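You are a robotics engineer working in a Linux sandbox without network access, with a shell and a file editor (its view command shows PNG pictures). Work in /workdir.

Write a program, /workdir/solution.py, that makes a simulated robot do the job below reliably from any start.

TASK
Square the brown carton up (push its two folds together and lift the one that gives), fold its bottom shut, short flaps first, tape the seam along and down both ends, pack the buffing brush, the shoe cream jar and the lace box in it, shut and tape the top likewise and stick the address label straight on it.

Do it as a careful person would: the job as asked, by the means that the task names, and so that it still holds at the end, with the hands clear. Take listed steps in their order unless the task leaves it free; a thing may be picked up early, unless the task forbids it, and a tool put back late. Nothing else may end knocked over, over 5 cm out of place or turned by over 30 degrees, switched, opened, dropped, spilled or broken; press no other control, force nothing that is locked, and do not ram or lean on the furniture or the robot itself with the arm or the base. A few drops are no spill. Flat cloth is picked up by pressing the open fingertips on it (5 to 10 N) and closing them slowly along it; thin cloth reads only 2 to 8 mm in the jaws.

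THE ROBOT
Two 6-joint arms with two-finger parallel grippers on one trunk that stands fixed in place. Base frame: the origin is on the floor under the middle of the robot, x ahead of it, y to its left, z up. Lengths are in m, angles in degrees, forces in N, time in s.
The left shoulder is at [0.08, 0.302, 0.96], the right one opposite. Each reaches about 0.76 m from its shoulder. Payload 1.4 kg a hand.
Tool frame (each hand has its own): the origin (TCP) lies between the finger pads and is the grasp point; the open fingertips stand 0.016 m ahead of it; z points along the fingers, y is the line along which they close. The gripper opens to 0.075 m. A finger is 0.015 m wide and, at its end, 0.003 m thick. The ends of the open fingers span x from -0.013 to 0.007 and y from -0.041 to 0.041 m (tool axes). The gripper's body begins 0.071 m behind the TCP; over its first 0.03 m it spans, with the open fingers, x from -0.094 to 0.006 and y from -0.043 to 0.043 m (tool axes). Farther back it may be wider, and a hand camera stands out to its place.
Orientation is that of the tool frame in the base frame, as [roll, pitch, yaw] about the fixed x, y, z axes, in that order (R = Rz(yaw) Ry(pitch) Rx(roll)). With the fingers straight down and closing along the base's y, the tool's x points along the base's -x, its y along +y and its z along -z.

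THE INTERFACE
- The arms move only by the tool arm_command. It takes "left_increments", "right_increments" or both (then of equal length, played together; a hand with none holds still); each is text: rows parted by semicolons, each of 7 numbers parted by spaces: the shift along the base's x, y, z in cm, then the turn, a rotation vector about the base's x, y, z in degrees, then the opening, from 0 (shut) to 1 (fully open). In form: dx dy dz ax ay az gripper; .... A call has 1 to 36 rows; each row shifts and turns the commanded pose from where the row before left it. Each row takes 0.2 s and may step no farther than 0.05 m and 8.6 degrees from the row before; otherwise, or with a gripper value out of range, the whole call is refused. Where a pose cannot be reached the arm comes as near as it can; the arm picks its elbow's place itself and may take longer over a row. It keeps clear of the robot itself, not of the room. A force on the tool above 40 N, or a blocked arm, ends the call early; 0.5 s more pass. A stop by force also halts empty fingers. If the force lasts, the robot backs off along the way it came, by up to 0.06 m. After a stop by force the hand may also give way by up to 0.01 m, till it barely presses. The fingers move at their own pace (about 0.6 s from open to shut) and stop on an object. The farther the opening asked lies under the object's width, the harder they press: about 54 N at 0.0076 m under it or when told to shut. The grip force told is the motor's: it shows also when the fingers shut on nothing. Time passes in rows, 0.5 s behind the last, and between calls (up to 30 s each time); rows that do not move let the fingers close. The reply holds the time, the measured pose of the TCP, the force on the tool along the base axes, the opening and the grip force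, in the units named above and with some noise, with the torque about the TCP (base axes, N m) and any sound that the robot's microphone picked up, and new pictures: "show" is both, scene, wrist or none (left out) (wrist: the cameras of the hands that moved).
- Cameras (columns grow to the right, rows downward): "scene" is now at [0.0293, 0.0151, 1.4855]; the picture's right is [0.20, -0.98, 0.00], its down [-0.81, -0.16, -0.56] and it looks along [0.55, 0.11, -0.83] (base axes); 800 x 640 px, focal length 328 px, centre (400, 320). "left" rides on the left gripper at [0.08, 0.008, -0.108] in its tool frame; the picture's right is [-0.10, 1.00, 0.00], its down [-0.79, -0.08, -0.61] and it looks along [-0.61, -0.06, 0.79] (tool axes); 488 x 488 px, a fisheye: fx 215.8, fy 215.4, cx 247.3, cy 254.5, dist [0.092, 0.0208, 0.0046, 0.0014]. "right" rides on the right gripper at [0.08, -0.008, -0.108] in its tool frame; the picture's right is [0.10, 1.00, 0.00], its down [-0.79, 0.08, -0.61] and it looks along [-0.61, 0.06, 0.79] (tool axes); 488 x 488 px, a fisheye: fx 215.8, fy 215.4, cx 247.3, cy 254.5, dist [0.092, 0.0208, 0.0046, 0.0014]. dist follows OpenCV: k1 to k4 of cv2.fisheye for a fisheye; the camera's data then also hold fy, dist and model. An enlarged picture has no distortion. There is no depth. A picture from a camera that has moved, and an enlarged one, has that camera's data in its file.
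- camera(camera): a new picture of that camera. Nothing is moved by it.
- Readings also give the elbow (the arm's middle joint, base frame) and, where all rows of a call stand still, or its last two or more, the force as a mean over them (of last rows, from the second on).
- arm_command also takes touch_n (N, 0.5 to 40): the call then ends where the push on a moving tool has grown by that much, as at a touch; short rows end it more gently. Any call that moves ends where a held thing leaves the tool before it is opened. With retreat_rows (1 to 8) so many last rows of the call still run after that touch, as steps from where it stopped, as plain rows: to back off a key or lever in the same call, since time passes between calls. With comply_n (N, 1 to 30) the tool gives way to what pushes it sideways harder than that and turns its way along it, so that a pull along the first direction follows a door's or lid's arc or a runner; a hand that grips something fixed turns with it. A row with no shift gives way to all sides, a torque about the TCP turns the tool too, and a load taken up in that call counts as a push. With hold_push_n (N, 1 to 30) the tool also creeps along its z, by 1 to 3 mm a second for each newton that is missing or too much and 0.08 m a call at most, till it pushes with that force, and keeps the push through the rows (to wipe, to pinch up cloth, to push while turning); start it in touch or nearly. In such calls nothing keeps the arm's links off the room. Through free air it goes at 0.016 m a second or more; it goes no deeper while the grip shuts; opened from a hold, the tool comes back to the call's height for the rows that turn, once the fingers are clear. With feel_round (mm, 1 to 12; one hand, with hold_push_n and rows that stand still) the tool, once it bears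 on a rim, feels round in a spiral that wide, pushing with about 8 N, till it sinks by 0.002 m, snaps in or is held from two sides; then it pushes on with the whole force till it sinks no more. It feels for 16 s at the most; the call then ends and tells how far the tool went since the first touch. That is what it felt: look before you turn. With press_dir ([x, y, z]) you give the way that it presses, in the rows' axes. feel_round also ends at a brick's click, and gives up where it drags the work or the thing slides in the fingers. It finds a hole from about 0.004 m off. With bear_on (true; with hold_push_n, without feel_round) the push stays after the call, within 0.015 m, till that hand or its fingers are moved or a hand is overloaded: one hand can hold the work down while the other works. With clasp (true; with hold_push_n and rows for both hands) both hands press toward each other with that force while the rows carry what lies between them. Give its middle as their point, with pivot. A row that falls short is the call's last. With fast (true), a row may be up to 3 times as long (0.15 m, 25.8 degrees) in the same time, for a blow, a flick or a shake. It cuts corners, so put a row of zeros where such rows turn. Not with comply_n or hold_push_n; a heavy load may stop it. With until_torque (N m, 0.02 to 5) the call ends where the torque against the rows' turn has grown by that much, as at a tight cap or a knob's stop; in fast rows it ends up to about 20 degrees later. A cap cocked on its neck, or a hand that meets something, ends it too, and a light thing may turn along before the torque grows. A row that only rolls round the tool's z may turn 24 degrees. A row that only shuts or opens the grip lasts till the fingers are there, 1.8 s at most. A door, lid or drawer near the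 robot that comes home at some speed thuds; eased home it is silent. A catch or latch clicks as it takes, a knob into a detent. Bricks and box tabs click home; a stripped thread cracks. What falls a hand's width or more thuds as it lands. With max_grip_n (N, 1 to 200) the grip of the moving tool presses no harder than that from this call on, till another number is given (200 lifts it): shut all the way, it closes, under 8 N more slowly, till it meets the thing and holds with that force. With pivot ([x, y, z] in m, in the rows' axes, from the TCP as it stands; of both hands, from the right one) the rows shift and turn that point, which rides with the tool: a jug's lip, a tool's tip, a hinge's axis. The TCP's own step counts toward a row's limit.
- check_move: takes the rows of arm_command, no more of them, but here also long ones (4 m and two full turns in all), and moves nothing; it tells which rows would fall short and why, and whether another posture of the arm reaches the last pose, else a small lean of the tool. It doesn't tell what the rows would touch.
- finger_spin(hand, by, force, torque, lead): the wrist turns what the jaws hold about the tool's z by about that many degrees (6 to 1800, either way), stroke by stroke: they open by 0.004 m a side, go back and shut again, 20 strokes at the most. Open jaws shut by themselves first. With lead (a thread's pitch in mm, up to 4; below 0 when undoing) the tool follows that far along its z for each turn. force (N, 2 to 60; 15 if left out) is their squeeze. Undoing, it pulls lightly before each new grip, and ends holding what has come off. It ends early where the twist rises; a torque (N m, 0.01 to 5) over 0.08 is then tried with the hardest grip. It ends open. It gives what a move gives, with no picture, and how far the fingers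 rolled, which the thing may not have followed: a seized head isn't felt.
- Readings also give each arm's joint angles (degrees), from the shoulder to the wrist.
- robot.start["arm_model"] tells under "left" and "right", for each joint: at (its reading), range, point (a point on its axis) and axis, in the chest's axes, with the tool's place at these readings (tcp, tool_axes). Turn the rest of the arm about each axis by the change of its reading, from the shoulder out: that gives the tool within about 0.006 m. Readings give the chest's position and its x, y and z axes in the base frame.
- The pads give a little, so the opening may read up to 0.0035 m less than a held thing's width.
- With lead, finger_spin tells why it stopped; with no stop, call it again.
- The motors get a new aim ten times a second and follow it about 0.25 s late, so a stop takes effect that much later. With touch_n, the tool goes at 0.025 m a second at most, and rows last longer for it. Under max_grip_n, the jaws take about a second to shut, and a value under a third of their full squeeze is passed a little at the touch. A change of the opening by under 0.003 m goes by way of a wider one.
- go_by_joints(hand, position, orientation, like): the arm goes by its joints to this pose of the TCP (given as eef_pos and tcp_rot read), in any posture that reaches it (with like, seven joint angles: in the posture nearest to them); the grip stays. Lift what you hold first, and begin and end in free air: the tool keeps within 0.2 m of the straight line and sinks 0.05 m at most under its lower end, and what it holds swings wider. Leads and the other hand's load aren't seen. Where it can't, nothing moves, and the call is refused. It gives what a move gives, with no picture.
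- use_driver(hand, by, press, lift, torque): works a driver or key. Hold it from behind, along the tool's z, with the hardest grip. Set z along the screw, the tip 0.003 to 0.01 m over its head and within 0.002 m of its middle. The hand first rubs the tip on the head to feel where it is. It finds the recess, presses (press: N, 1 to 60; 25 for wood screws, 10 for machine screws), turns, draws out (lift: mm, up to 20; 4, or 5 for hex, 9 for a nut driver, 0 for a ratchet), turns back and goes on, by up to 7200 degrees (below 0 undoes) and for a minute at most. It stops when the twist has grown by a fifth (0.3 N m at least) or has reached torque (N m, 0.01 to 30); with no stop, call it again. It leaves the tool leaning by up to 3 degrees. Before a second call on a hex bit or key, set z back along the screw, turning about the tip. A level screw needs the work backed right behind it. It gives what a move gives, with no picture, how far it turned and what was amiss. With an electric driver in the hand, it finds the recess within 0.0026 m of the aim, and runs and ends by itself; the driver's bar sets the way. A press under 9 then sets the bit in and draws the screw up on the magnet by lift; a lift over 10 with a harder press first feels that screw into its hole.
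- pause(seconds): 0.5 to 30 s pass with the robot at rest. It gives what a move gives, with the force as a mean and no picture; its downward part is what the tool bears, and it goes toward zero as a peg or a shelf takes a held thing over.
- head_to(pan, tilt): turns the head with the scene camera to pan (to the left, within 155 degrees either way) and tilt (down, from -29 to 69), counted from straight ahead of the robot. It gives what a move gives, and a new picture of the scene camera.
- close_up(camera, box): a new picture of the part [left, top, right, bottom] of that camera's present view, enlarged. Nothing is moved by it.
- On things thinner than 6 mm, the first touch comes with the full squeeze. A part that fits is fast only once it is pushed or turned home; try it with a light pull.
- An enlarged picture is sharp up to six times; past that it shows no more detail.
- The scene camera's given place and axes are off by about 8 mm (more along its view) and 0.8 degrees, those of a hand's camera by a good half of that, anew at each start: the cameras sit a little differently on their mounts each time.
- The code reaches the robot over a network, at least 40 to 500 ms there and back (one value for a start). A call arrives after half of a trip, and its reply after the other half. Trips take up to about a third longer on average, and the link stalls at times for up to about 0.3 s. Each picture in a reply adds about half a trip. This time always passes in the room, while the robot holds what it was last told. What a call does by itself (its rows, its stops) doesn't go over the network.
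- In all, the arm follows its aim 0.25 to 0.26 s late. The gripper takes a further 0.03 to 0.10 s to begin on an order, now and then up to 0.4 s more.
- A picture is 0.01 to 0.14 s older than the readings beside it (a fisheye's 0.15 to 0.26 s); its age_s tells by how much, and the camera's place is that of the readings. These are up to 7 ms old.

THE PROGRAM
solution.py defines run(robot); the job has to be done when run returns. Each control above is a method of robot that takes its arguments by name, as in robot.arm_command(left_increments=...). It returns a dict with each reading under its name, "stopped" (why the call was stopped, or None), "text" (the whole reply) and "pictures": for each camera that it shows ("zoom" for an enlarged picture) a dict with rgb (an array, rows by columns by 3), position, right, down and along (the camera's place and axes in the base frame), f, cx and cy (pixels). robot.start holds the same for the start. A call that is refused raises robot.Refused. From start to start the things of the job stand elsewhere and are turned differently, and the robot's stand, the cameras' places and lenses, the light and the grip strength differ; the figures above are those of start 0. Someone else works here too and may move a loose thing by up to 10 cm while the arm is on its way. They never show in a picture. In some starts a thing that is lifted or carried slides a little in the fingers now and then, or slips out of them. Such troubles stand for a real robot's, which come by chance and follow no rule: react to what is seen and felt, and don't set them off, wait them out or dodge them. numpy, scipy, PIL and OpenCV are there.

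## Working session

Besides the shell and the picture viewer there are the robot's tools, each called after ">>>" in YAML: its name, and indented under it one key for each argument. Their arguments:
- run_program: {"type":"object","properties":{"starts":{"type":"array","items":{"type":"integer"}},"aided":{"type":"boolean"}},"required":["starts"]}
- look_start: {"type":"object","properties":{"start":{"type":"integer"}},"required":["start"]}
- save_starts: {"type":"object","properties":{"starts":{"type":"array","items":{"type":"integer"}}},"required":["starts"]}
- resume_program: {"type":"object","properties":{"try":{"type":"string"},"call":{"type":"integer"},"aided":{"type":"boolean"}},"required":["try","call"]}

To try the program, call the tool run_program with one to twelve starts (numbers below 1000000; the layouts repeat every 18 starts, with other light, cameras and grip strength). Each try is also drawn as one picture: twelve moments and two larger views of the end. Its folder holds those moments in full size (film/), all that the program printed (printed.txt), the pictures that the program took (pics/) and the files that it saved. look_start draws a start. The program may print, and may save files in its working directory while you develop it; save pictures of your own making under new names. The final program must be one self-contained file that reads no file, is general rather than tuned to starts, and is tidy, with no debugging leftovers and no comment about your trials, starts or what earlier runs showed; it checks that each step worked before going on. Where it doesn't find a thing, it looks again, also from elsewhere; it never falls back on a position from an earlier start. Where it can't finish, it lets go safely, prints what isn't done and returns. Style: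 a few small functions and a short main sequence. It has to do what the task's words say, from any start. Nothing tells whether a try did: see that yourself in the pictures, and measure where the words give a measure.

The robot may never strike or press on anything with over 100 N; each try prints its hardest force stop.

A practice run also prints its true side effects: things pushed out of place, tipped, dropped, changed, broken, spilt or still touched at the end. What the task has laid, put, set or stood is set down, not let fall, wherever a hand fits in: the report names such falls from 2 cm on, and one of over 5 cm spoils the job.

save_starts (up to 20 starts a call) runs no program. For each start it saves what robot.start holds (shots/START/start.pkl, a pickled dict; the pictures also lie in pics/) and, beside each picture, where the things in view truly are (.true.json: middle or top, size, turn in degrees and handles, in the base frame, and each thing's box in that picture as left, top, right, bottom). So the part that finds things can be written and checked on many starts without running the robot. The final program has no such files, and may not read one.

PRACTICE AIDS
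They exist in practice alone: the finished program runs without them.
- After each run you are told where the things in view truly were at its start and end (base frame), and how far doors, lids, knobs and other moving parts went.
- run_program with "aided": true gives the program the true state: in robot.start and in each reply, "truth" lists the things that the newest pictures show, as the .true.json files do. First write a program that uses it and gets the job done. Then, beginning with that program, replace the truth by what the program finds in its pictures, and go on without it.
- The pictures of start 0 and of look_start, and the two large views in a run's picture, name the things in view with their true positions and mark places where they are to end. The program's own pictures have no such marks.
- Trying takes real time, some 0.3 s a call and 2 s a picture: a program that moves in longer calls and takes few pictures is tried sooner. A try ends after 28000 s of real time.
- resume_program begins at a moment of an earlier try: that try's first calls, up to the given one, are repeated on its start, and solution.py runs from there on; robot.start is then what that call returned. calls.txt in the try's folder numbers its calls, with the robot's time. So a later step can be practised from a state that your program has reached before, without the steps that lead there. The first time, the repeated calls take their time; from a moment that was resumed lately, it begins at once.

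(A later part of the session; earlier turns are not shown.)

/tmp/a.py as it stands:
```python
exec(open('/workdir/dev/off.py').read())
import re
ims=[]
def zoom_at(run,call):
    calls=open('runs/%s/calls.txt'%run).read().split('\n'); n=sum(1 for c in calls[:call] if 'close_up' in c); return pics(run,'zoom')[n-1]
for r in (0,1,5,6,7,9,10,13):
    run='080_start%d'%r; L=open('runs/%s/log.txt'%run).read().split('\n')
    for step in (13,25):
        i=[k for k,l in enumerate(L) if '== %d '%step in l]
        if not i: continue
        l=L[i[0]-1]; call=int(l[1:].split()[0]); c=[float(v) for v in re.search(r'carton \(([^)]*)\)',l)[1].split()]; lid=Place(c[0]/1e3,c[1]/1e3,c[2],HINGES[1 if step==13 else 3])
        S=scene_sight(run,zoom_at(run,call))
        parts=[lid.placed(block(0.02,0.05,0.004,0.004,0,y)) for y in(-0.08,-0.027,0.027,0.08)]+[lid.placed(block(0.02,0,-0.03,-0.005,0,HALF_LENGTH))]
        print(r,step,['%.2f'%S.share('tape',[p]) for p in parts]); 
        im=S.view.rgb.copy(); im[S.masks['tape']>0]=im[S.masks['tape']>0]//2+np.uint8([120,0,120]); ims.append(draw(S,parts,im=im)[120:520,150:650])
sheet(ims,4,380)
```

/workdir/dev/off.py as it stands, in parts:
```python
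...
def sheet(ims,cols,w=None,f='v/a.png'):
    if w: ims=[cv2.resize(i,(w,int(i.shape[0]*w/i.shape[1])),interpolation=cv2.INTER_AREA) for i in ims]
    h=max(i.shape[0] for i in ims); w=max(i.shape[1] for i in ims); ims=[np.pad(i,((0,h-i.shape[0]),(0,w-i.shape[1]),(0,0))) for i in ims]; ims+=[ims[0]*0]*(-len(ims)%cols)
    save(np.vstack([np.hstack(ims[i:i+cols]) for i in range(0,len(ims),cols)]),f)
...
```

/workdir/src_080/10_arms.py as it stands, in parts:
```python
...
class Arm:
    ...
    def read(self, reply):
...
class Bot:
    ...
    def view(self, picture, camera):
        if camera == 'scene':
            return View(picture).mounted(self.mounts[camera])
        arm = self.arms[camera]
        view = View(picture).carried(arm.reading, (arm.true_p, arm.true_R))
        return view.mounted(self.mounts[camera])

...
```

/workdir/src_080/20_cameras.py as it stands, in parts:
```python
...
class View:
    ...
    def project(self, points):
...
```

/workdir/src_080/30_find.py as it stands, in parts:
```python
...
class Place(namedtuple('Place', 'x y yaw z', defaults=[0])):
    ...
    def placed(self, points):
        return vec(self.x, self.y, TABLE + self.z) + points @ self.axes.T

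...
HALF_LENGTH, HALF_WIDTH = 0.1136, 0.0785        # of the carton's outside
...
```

View /workdir/v/a.png

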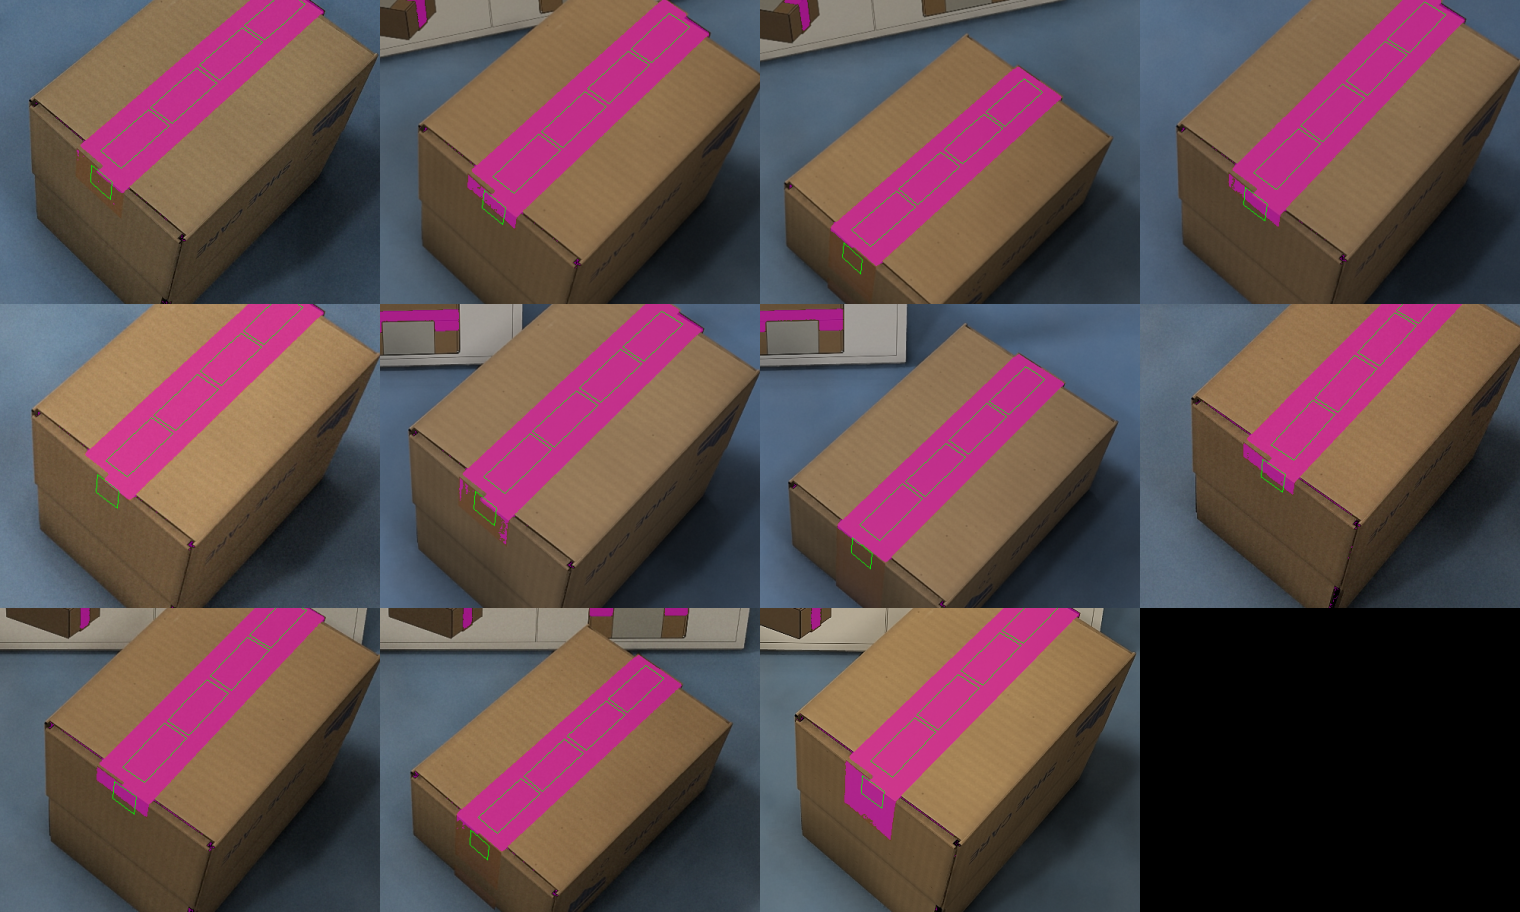

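```bash
cd /workdir && python3 - <<'E'
s=open('/tmp/a.py').read()
i=s.index("        parts=[")
s=s[:i]+'''        u,v=np.meshgrid(np.arange(-0.08,0.08,0.0007),np.arange(0.012,-0.11,-0.0007)); px=np.float32(S.view.project(lid.placed(np.dstack([-u,u*0+HALF_LENGTH,v]))))
        im=np.float32(cv2.GaussianBlur(cv2.remap(S.view.rgb,px,None,cv2.INTER_LINEAR),(0,0),1.5))+1; ratio=im[...,0]/im[...,1]; ref=np.median(ratio[40:90,:60]); g=np.uint8(np.clip((ratio/ref-1)*700+60,0,255)); g=np.dstack([g]*3)
        for z in (0,0.025,0.05,0.075): cv2.line(g,(0,int((z+0.012)/0.0007)),(25,int((z+0.012)/0.0007)),(255,0,0),1)
        cv2.putText(g,'%d/%d'%(r,step),(150,165),0,0.6,(255,255,0),1); ims.append(g); print(r,step,'%.3f'%(np.median(ratio[35:65,100:130])/ref))
sheet(ims,6)
'''
open('/tmp/b.py','w').write(s)
E
python3 /tmp/b.py
```

```text
0 13 1.179
1 13 1.083
1 25 1.166
5 13 1.139
6 13 1.002
7 13 1.180
7 25 1.150
9 13 1.116
10 13 1.082
10 25 1.146
13 13 1.185
```

View /workdir/v/a.png

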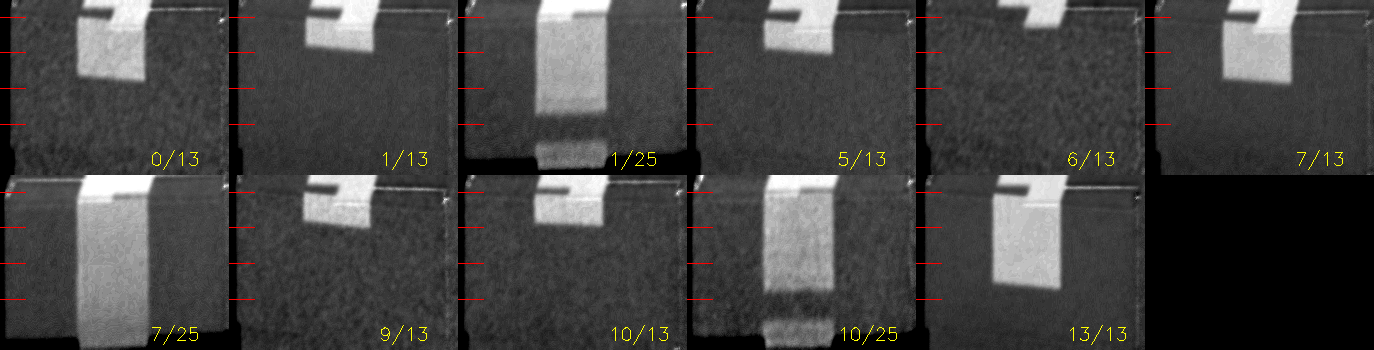

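```bash
cd /workdir && for r in 6 1 13; do echo "=== $r"; awk '/== 12/{p=1} /== 13/{p=0} p' runs/080_start$r/log.txt | awk '/roll 102/{p=1} p' | grep -v "\. roll" | cut -c1-170 | head -28; done;  echo TOP; awk '/== 24/{p=1} /== 25/{p=0} p' runs/080_start1/log.txt | awk '/roll 102/{p=1} p' | grep -v "\. roll" | cut -c1-170 | head -24
```

```text
=== 6
[370 t598]     roll 102 16 e36 N5.5 at 2 105 18 steer [ 1.4 -0.5  0. ] rips 14 RIP
[371 t601]       . fly:1576 r 354 -23 911 lag 2 -2 -2 g22
[372 t602]       . fly:1577 r 355 -25 909 lag 1 -0 -1 g22
[373 t602]       . lay_tape:1662 l 480 -70 934 lag -5 9 -13 g0 off 105/20
[374 t603]     roll 126 -8 e36 N0.0 at 1 130 -8 steer [-0.4 -0.   0.2] rips 14 
[375 t604]     roll 126 -8 e36 N1.8 at 3 132 -9 steer [-1.2 -0.   0.5] rips 14 
[376 t605]     roll 126 -8 e36 N1.8 at -4 127 -9 steer [-0.2  0.   0.1] rips 14 
[377 t605]     roll 126 -8 e36 N3.2 at -4 127 -9 steer [ 0.7 -0.  -0.4] rips 14 
[377 t605]   touched 1 3 3 pitch 0.4 now -4 127 -9 
[378 t606]     roll 126 -8 e36 N4.5 at -4 127 -9 steer [ 1.5  0.  -0.8] rips 14 
[379 t607]     roll 126 -17 e36 N4.5 at -3 126 -16 steer [ 1.5  0.  -1.4] rips 14 
[380 t608]     roll 126 -27 e36 N4.5 at -3 126 -28 steer [ 1.5  0.  -1.5] rips 14 
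[381 t609]     roll 126 -36 e36 N4.5 at -3 126 -37 steer [ 1.5  0.  -1.5] rips 14 
[382 t610]     roll 126 -46 e36 N4.5 at -3 126 -46 steer [ 1.5  0.  -1.5] rips 14 
[383 t611]     roll 126 -55 e36 N4.5 at -3 126 -55 steer [ 1.5  0.  -1.5] rips 14 
[384 t612]       . fly:1576 r 357 -30 865 lag 3 1 2 g22
[385 t613]       . fly:1577 r 361 -27 867 lag 0 -2 -0 g22
[386 t614]       . fly:1576 r 361 -27 867 lag -0 -2 -0 g22
[387 t614]       . fly:1577 r 361 -28 868 lag -1 -2 -2 g22
[388 t618]       . cut_tape:1673 l 423 248 969 lag -3 2 1 g0
[389 t623]       . fly:1576 r 326 -1 979 lag 3 2 -3 g22
[390 t623]       . fly:1577 r 328 -0 980 lag 1 1 -3 g22
[391 t626]   >> ['heard: snap']
[391 t626]       . cut_tape:1680 r 595 -257 997 lag 3 4 -0 g22
[392 t630]       . tape:1698 r 417 -402 914 lag 3 2 -4 g22
[393 t632]       . put:1047 r 488 -434 788 lag 2 4 -1 g22
[394 t633]       . put:1048 r 489 -432 787 lag 1 2 0 g22
[395 t634]       . put:1051 r 486 -429 765 lag 4 -1 0 g22
=== 1
[371 t597]     roll 102 16 e36 N5.5 at -1 101 19 steer [0.7 0.2 0. ] rips 14 RIP
[372 t599]       . fly:1576 r 357 -18 911 lag 2 2 -3 g22
[373 t600]       . fly:1577 r 358 -18 908 lag 1 2 1 g22
[374 t601]       . lay_tape:1662 l 479 -64 929 lag -3 5 -9 g0 off 92/18
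[375 t602]     roll 126 -8 e36 N0.0 at 0 129 -10 steer [-0.3  0.   0.3] rips 14 
[376 t602]     roll 126 -8 e36 N1.8 at 2 130 -10 steer [-1.   0.   0.5] rips 14 
[377 t603]     roll 126 -8 e36 N1.8 at -1 127 -10 steer [-1.  -0.   0.5] rips 14 
[378 t604]     roll 126 -8 e36 N3.2 at -0 127 -11 steer [-1.2 -0.   0.5] rips 15 RIP
[378 t604]   touched -2 2 1 pitch 0.5 now -0 127 -11 
[380 t606]     roll 126 -8 e36 N4.5 at -8 117 -6 steer [ 1.5  0.  -1.5] rips 15 
[382 t607]     roll 126 -17 e36 N4.5 at -9 116 -20 steer [ 1.5  0.  -1.5] rips 15 
[384 t609]     roll 126 -27 e36 N4.5 at -9 116 -30 steer [ 1.5  0.  -1.5] rips 15 
[386 t611]     roll 126 -36 e36 N4.5 at -9 116 -39 steer [ 1.5  0.  -1.5] rips 15 
[388 t613]     roll 126 -46 e36 N4.5 at -9 117 -49 steer [ 1.5  0.  -1.5] rips 15 
[390 t614]     roll 126 -55 e36 N4.5 at -9 117 -58 steer [ 1.5  0.  -1.5] rips 15 
[391 t616]       . fly:1576 r 362 -25 865 lag 2 4 1 g22
[392 t616]       . fly:1577 r 363 -19 865 lag 0 -2 1 g22
[393 t617]       . fly:1576 r 363 -20 866 lag 0 -1 1 g22
[394 t618]       . fly:1577 r 363 -20 868 lag 0 -1 -1 g22
[395 t621]       . cut_tape:1673 l 417 246 969 lag 3 4 1 g0
[396 t626]       . fly:1576 r 331 10 980 lag 1 1 -4 g22
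[397 t627]       . fly:1577 r 331 11 980 lag 2 0 -4 g22
[398 t630]   >> ['heard: snap']
[398 t630]       . cut_tape:1680 r 587 -256 1000 lag 4 2 -4 g22
[399 t634]       . tape:1698 r 413 -403 914 lag 7 3 -4 g22
[400 t636]       . put:1047 r 486 -430 788 lag 3 1 -1 g22
[401 t637]       . put:1048 r 489 -431 788 lag 1 1 -1 g22
[402 t638]       . put:1051 r 486 -430 766 lag 4 0 -1 g22
=== 13
[328 t603]     roll 102 16 e36 N5.5 at -1 99 18 steer [-0.1  0.9  0. ] rips 15 RIP
[329 t605]       . fly:1576 r 353 -33 909 lag -0 3 -0 g22
[330 t606]       . fly:1577 r 353 -31 907 lag -0 1 2 g22
[331 t607]       . lay_tape:1662 l 475 -69 929 lag -1 5 -8 g0 off 100/19
[332 t608]     roll 126 -8 e36 N0.0 at 1 129 -10 steer [-0.7 -0.   0.5] rips 15 
[333 t609]     roll 126 -8 e36 N1.8 at 2 131 -12 steer [-1.5 -0.   0.5] rips 15 
[334 t610]     roll 126 -8 e36 N1.8 at -4 127 -12 steer [-0.7 -0.   0.5] rips 15 
[336 t612]     roll 126 -8 e36 N3.2 at -4 127 -12 steer [ 0.4 -0.   0.5] rips 16 
[336 t612]   touched -2 0 -2 pitch 0.7 now -4 127 -12 
[338 t614]     roll 126 -8 e36 N4.5 at -3 126 -11 steer [ 1.5 -0.   0.4] rips 16 
[339 t615]     roll 126 -17 e36 N4.5 at 1 125 -14 steer [ 1.5  0.  -0.1] rips 16 
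[340 t616]     roll 126 -27 e36 N4.5 at 1 125 -24 steer [ 1.5  0.  -0.5] rips 17 RIP
[341 t617]     roll 126 -36 e36 N4.5 at 0 125 -35 steer [ 1.5  0.  -0.6] rips 17 
[342 t618]     roll 126 -46 e36 N4.5 at 1 126 -45 steer [ 1.3  0.  -0.5] rips 18 RIP
[343 t619]     roll 126 -55 e36 N4.5 at 1 126 -54 steer [ 1.2  0.  -0.6] rips 18 
[344 t620]       . fly:1576 r 357 -39 864 lag 1 4 3 g22
[345 t622]       . fly:1577 r 359 -37 865 lag -1 3 1 g22
[346 t622]       . fly:1576 r 359 -37 865 lag -1 3 1 g22
[347 t623]       . fly:1577 r 358 -33 867 lag 1 -1 -0 g22
[348 t627]       . cut_tape:1673 l 421 252 965 lag -1 -2 5 g0
[349 t632]   >> ['heard: snap']
[349 t632]       . fly:1576 r 326 -1 980 lag -1 -3 -3 g22
[350 t633]       . fly:1577 r 326 -2 979 lag -0 -3 -3 g22
[351 t636]       . cut_tape:1680 r 605 -254 995 lag -5 2 2 g22
[352 t640]       . tape:1698 r 423 -399 911 lag -3 -1 -1 g22
[353 t642]       . put:1047 r 494 -427 788 lag -4 -3 -1 g22
[354 t644]       . put:1048 r 493 -431 788 lag -3 1 -1 g22
[355 t645]       . put:1051 r 487 -430 765 lag 3 0 -0 g22
TOP
[626 t1035]     roll 102 16 e36 N5.5 at -3 99 18 steer [0.1 0.4 0. ] rips 16 
[627 t1037]       . fly:1576 r 360 -16 838 lag -1 0 -4 g22
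[628 t1038]       . fly:1577 r 360 -18 834 lag -1 2 0 g22
[629 t1039]       . lay_tape:1662 l 483 -59 855 lag -5 5 -8 g0 off 96/19
[630 t1039]     roll 126 -8 e36 N0.0 at 1 128 -9 steer [-0.4  0.   0.3] rips 16 
[631 t1040]     roll 126 -8 e36 N1.8 at 1 130 -9 steer [-0.9 -0.   0.5] rips 16 
[632 t1041]     roll 126 -8 e36 N1.8 at -2 127 -8 steer [-0.4 -0.   0.2] rips 16 
[633 t1042]     roll 126 -8 e36 N3.2 at -2 127 -8 steer [ 0. -0. -0.] rips 16 
[633 t1042]   touched -3 2 1 pitch 0.5 now -2 127 -8 
[634 t1042]     roll 126 -8 e36 N4.5 at -1 128 -9 steer [ 0.  -0.   0.1] rips 17 RIP
[635 t1044]     roll 126 -17 e36 N4.5 at -0 128 -16 steer [ 0.3  0.  -0.1] rips 17 
[636 t1044]     roll 126 -27 e36 N4.5 at -0 128 -27 steer [ 0.3 -0.  -0.1] rips 18 RIP
[637 t1046]     roll 126 -36 e36 N4.5 at -0 128 -36 steer [ 0.3  0.  -0.1] rips 18 
[638 t1046]     roll 126 -46 e36 N4.5 at -0 128 -46 steer [ 0.4 -0.  -0.2] rips 19 RIP
[639 t1047]   >> ['heard: snap, rip']
[639 t1047]     roll 126 -55 e36 N4.5 at -0 128 -55 steer [ 0.5  0.  -0.3] rips 20 RIP
[640 t1048]       . fly:1576 r 362 -18 793 lag 2 -2 -0 g22
[641 t1049]       . fly:1577 r 364 -19 792 lag 0 -2 0 g22
[642 t1050]       . fly:1576 r 364 -19 792 lag -0 -1 0 g22
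[643 t1051]       . fly:1577 r 364 -19 793 lag -1 -1 -0 g22
[644 t1054]       . cut_tape:1673 l 419 250 968 lag 1 0 2 g0
[645 t1059]   >> ['heard: snap']
[645 t1059]       . fly:1576 r 330 7 901 lag 2 4 1 g22
[646 t1060]       . fly:1577 r 332 11 905 lag 0 0 -2 g22
```

```bash
cd /workdir; wc -l src/*; ls runs | tail -20; cat src/60_tape.py
```

```text
   95 src/00_geometry.py
  341 src/10_arms.py
  165 src/20_cameras.py
  221 src/30_find.py
  396 src/40_job.py
  378 src/50_carton.py
  221 src/60_tape.py
  100 src/70_main.py
 1917 total
076_start5
076_start7
077_start10
078_start10
079_start10
080_start0
080_start1
080_start10
080_start12
080_start13
080_start14
080_start5
080_start6
080_start7
080_start9
081_start12
082_start12
083_start12
084_start12
085_start12


# ---------------------------------------------------------------- taping

ROLLER, ROLLER_RADIUS = vec(0.1415, -0.0505, 0.032), 0.012
WALL, TOP = HALF_LENGTH + ROLLER_RADIUS, 0.004 + ROLLER_RADIUS      # where the roller's axis runs
ROLL = disc(0.054, 0.008, 0.056, 0.037, 0.0095)
ROLL_FACE = ROLL[1::2]
TAPE_ON_GUN = [ROLL[ROLL[:, 0] > 0.02], ROLL_FACE, disc(0.0125, 0.008, 0.056, *ROLLER[:2]),
               np.array([(x, y, z) for x, y in ((0.072, 0.0495), (0.1335, -0.0595), ROLLER[:2])
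                         for z in (0.008, 0.056)])]
GUN_LIFTED = to(vec(0.42, -0.4, 0.91), rot(Z, -140) @ TAPING.R, at=TCP)


class Taper:
    """Steers the roller of the held gun along the seam, from the carton's right end to its left.

    The roller's place is told by how far along the seam and how far up it is, and the gun's slope.
    """

    def __init__(self, job):
        self.job, self.bot, self.arm = job, job.bot, job.bot.right
        self.hold = TAPING.R            # the tool's axes in the gun's
        self.steer, self.ray, self.place, self.rips = FREE, None, (-0.2, 0.03, 88), 0

    def pose(self, along, up, slope, push=FREE):
        lid, nose = self.job.carton, -vec(0, cos(slope), sin(slope))
        return to(lid.at(0, along, up), lid.axes @ frame(-X, nose) @ self.hold, push=push)

    def fly(self, *way, speed=0.04):
        """Takes the roller through the air."""
        self.steer, self.place = FREE, way[-1]
        self.bot.go(right=[self.pose(*place) for place in way], speed=speed)
        self.bot.settle('right')

    def correct(self, shift):
        """Takes the roller to be so far from where it was thought to be."""
        self.arm.use(self.arm.at + self.arm.true_R.T @ shift)

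    def see_gun(self):
        """Corrects the roller's place and the gun's tilt in the fingers by a picture."""
        roller, axes = self.arm.now(), self.arm.true_R @ self.hold.T
        sight = self.job.sight(roller - 0.06 * axes[:, 0], 0.13)
        self.ray = unit(roller - sight.view.position)
        across = frame(self.ray, Z)[:, :2]
        orange = (sight.masks['tape'] + sight.masks['carton']) / 2 - 0.45
        evidence = orange - 0.5 * sight.masks['table']

        def placed(parts, x):
            return [roller + across @ x[:2] + (part - ROLLER) @ (axes @ rot(Y, x[2])).T
                    for part in parts]

        def score(x):
            return (sight.covered(evidence, placed(TAPE_ON_GUN, x))[0] - 5 * x[2] ** 2
                    - 2 * sight.covered(orange, placed([ROLL_FACE], x))[0])

        x = max((climb(score, (*shift, 0), (0.005, 0.005, 2))
                 for shift in product((-0.01, 0.01), repeat=2)), key=score)
        require(sight.share('carton', placed(TAPE_ON_GUN, x)) > 0.5, 'the tape gun is not seen')
        self.correct(across @ x[:2])
        self.hold = rot(Y, -x[2]) @ self.hold

    def roll(self, place, normal, press=0, tries=1):
        """Goes to a place on the seam and presses against the face with that outward normal."""
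        axes, self.place = self.job.carton.axes, place
        normal, sideways = axes @ normal, axes[:, 0]
        onwards = np.cross(normal, sideways)
        for _ in range(tries):
            self.bot.go(right=self.pose(*place, self.steer - normal * press), speed=0.04)
            self.rips += self.bot.heard('rip')
            lag = self.arm.lag() - normal * (normal @ self.arm.lag())
            wanted = self.steer + 0.5 * self.arm.stiffness() @ lag
            self.steer = (onwards * np.clip(wanted @ onwards, -0.5, 1.5)
                          + sideways * np.clip(wanted @ sideways, -1.5, 1.5))
            if norm(lag) < 0.005:
                break
        check_hold(self.job, 'right')
        require(norm(self.arm.lag()) < 0.03, 'the roller has left its way')

    def touch(self, place, normal, way=None):
        """Sets the roller lightly on a face, and corrects its place, along the way, by that."""
        outwards = self.job.carton.axes @ normal
        way = outwards if way is None else way / (way @ outwards)
        self.roll(place, normal)
        self.roll(place, normal, 1.8)
        self.correct(way * np.clip(outwards @ self.arm.lag(), -0.01, 0.01))
        self.roll(place, normal, 1.8)
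        self.roll(place, normal, 3.2, tries=2)

    def run(self, end, normal, press):
        """Rolls on to a place in short steps."""
        start, end = vec(*self.place), vec(*end)
        for t in np.linspace(0, 1, int(norm((end - start)[:2]) / 0.011) + 2):
            self.roll(mix(start, end, t), normal, press, tries=2)


def lay_tape(job, taper):
    """Rolls the tape up the right end, along the seam and down the left end."""
    bot, lid = job.bot, job.carton
    holding_R, spot = lid.axes @ aim(-133, 26), lid.at(0.055, 0.02, 0.004)
    taper.fly((-0.175, -0.03, 88), speed=0.1)
    taper.see_gun()
    taper.fly((-0.145, -0.05, 88))
    taper.touch((-WALL, -0.05, 88), -Y, taper.ray)
    taper.run((-WALL, -0.009, 88), -Y, 4.5)
    require(taper.rips, 'the tape does not stick')
    taper.fly((-WALL - 0.002, 0.004, 88), (-0.122, 0.022, 88), (-0.099, 0.023, 88))
    taper.touch((-0.099, TOP, 88), Z)
    taper.run((-0.04, TOP, 88), Z, 6)
    bot.go(to(push=FREE), speed=0.05)
    bot.go([to(bot.left.p + lid.axes @ vec(0, 0.03, 0.02)),
            to(spot + Z * 0.02 - holding_R[:, 2] * 0.06, holding_R, 0, at=TIP)], spin=60)
    taper.run((-0.01, TOP, 82), Z, 6)
    taper.run((0.075, TOP, 40), Z, 6)
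    bot.go([to(spot + Z * 0.012), to(spot), to(push=-Z * 9)], speed=0.06)
    taper.touch((0.075, TOP, 36), Z)
    taper.run((0.102, TOP, 36), Z, 5.5)
    taper.fly((0.106, TOP, 36), (0.12, 0.02, 36), (0.133, 0.004, 36), (0.132, -0.008, 36))
    bot.go(to(push=lid.axes[:, 1] * 2 - Z * 9))
    taper.touch((WALL, -0.008, 36), Y)
    taper.run((WALL, -0.055, 36), Y, 4.5)
    taper.fly((WALL, -0.05, 36))


def cut_tape(job, taper):
    """Takes the left hand away and draws the gun off the carton, which cuts the tape."""
    bot, left = job.bot, job.bot.left
    along, up, slope = taper.place
    taper.fly(taper.place)
    bot.go([to(push=FREE, at=TIP), to(left.now() + Z * 0.03 - left.R[:, 2] * 0.08),
            to(vec(0.42, 0.25, 0.97), aim(-40, 60))], spin=60)
    if along > 0.11:
        taper.fly((WALL + 0.002, up, 60), (0.14, -0.04, 60), (0.16, -0.02, 60), (0.17, 0, 60),
                  (0.17, 0.06, 62))
    else:
        taper.fly((along - 0.005, 0.08, max(slope, 60)))
    bot.go(right=[taper.pose(min(along, 0), 0.08, 80), taper.pose(-0.2, 0.08, 88)])


def tape(job):
    """Tapes the seam that the left hand holds shut, and down both ends."""
    bot, taper = job.bot, Taper(job)
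    job.see_carton()
    pick(job, GUN, [TAPING])
    bot.right.load = 4, bot.right.load[1]
    upright = to(job.carton.at(-0.05, -0.23, 0.19), taper.pose(*taper.place)['R'])
    bot.go(right=[GUN_LIFTED, upright], spin=40)
    bot.right.use(TAPING.R.T @ (ROLLER - TAPING.p))
    try:
        taper.fly(taper.place, speed=0.2)
        job.see_carton()
        lay_tape(job, taper)
    finally:
        cut_tape(job, taper)
        bot.travel(right=GUN_LIFTED)
        put(job, 'right', job.gun_stand)
    bot.travel(READY, READY)
    job.see_carton()


def seal(job):
    if not job.places[GUN].near(job.gun_stand, 0.04, 15):
        park_gun(job)
    shut_long_flaps(job)
    tape(job)


# ---------------------------------------------------------------- the label

def take_label(job):
    """Pinches the end of the label that stands out of the feeder, and peels it off."""
    bot, label = job.bot, job.find(LABEL)

    def way(slant):
        R = label.axes @ aim(*slant, -90)
        return [to(label.at(x, 0, 0.075 + z), R, grip, at=TIP) for x, z, grip in (
            (-0.094, 0.05, 0.4), (-0.074, 0, 0.4), (-0.044, 0, 0.4), (-0.042, 0.012, 0),
            (-0.029, 0.06, 0), (-0.014, 0.1, 0), (-0.084, 0.13, 0))]

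    slant = max(product((0, -10, 10, -20), (38, 42, 46, 50)),
                key=lambda slant: min(job.ease('left', way(slant), but=LABEL), 6))
    over, before, at_end, shut, *off = way(slant)
    bot.travel(over)
    bot.go(before)
    bot.settle('left', tries=2)
    bot.go(at_end, speed=0.05)
    bot.settle('left')
    bot.go(shut, speed=0.02)
    bot.pause(0.6)
    bot.go(off, speed=0.05)
    return slant


def stick_label(job):
    """Lays the label lengthwise on the near half of the top and presses it on."""
    bot = job.bot
    job.see_carton()
    (turn, dip), lid = take_label(job), job.carton

    def laying(along, up, grip=0):
        return to(lid.at(-0.039, along, up), lid.axes @ aim(turn - 90, dip, -90), grip, at=TIP)

    def pressing(along, up, press=0):
        return to(lid.at(-0.039, along, 0.004 + up), lid.axes @ aim(35, 50), 0, -Z * press, at=TIP)

    def press(along, stay=False):
        bot.go(right=[pressing(along, 0.025), pressing(along, 0), pressing(along, 0, 6)], speed=0.06)
        if not stay:
            bot.go(right=[pressing(along, 0), pressing(along, 0.025)], speed=0.06)

    bot.go([to(vec(0.4, 0.12, 0.98), laying(0, 0)['R']), laying(0.044, 0.12)], pressing(-0.12, 0.08))
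    bot.settle(tries=2)
    bot.go(laying(0.044, 0.016), speed=0.05)
    bot.settle('left')
    press(-0.04)
    press(-0.005, stay=True)
    bot.go([laying(0.044, 0.016, 0.15), laying(0.074, 0.017, 0.15), laying(0.094, 0.08, 0.15)], speed=0.04)
    bot.go(to(vec(0.4, 0.2, 0.98)), [pressing(-0.005, 0), pressing(-0.005, 0.025)])
    press(0.04)
    bot.go(right=pressing(-0.12, 0.08))
    bot.travel(READY, READY)
```

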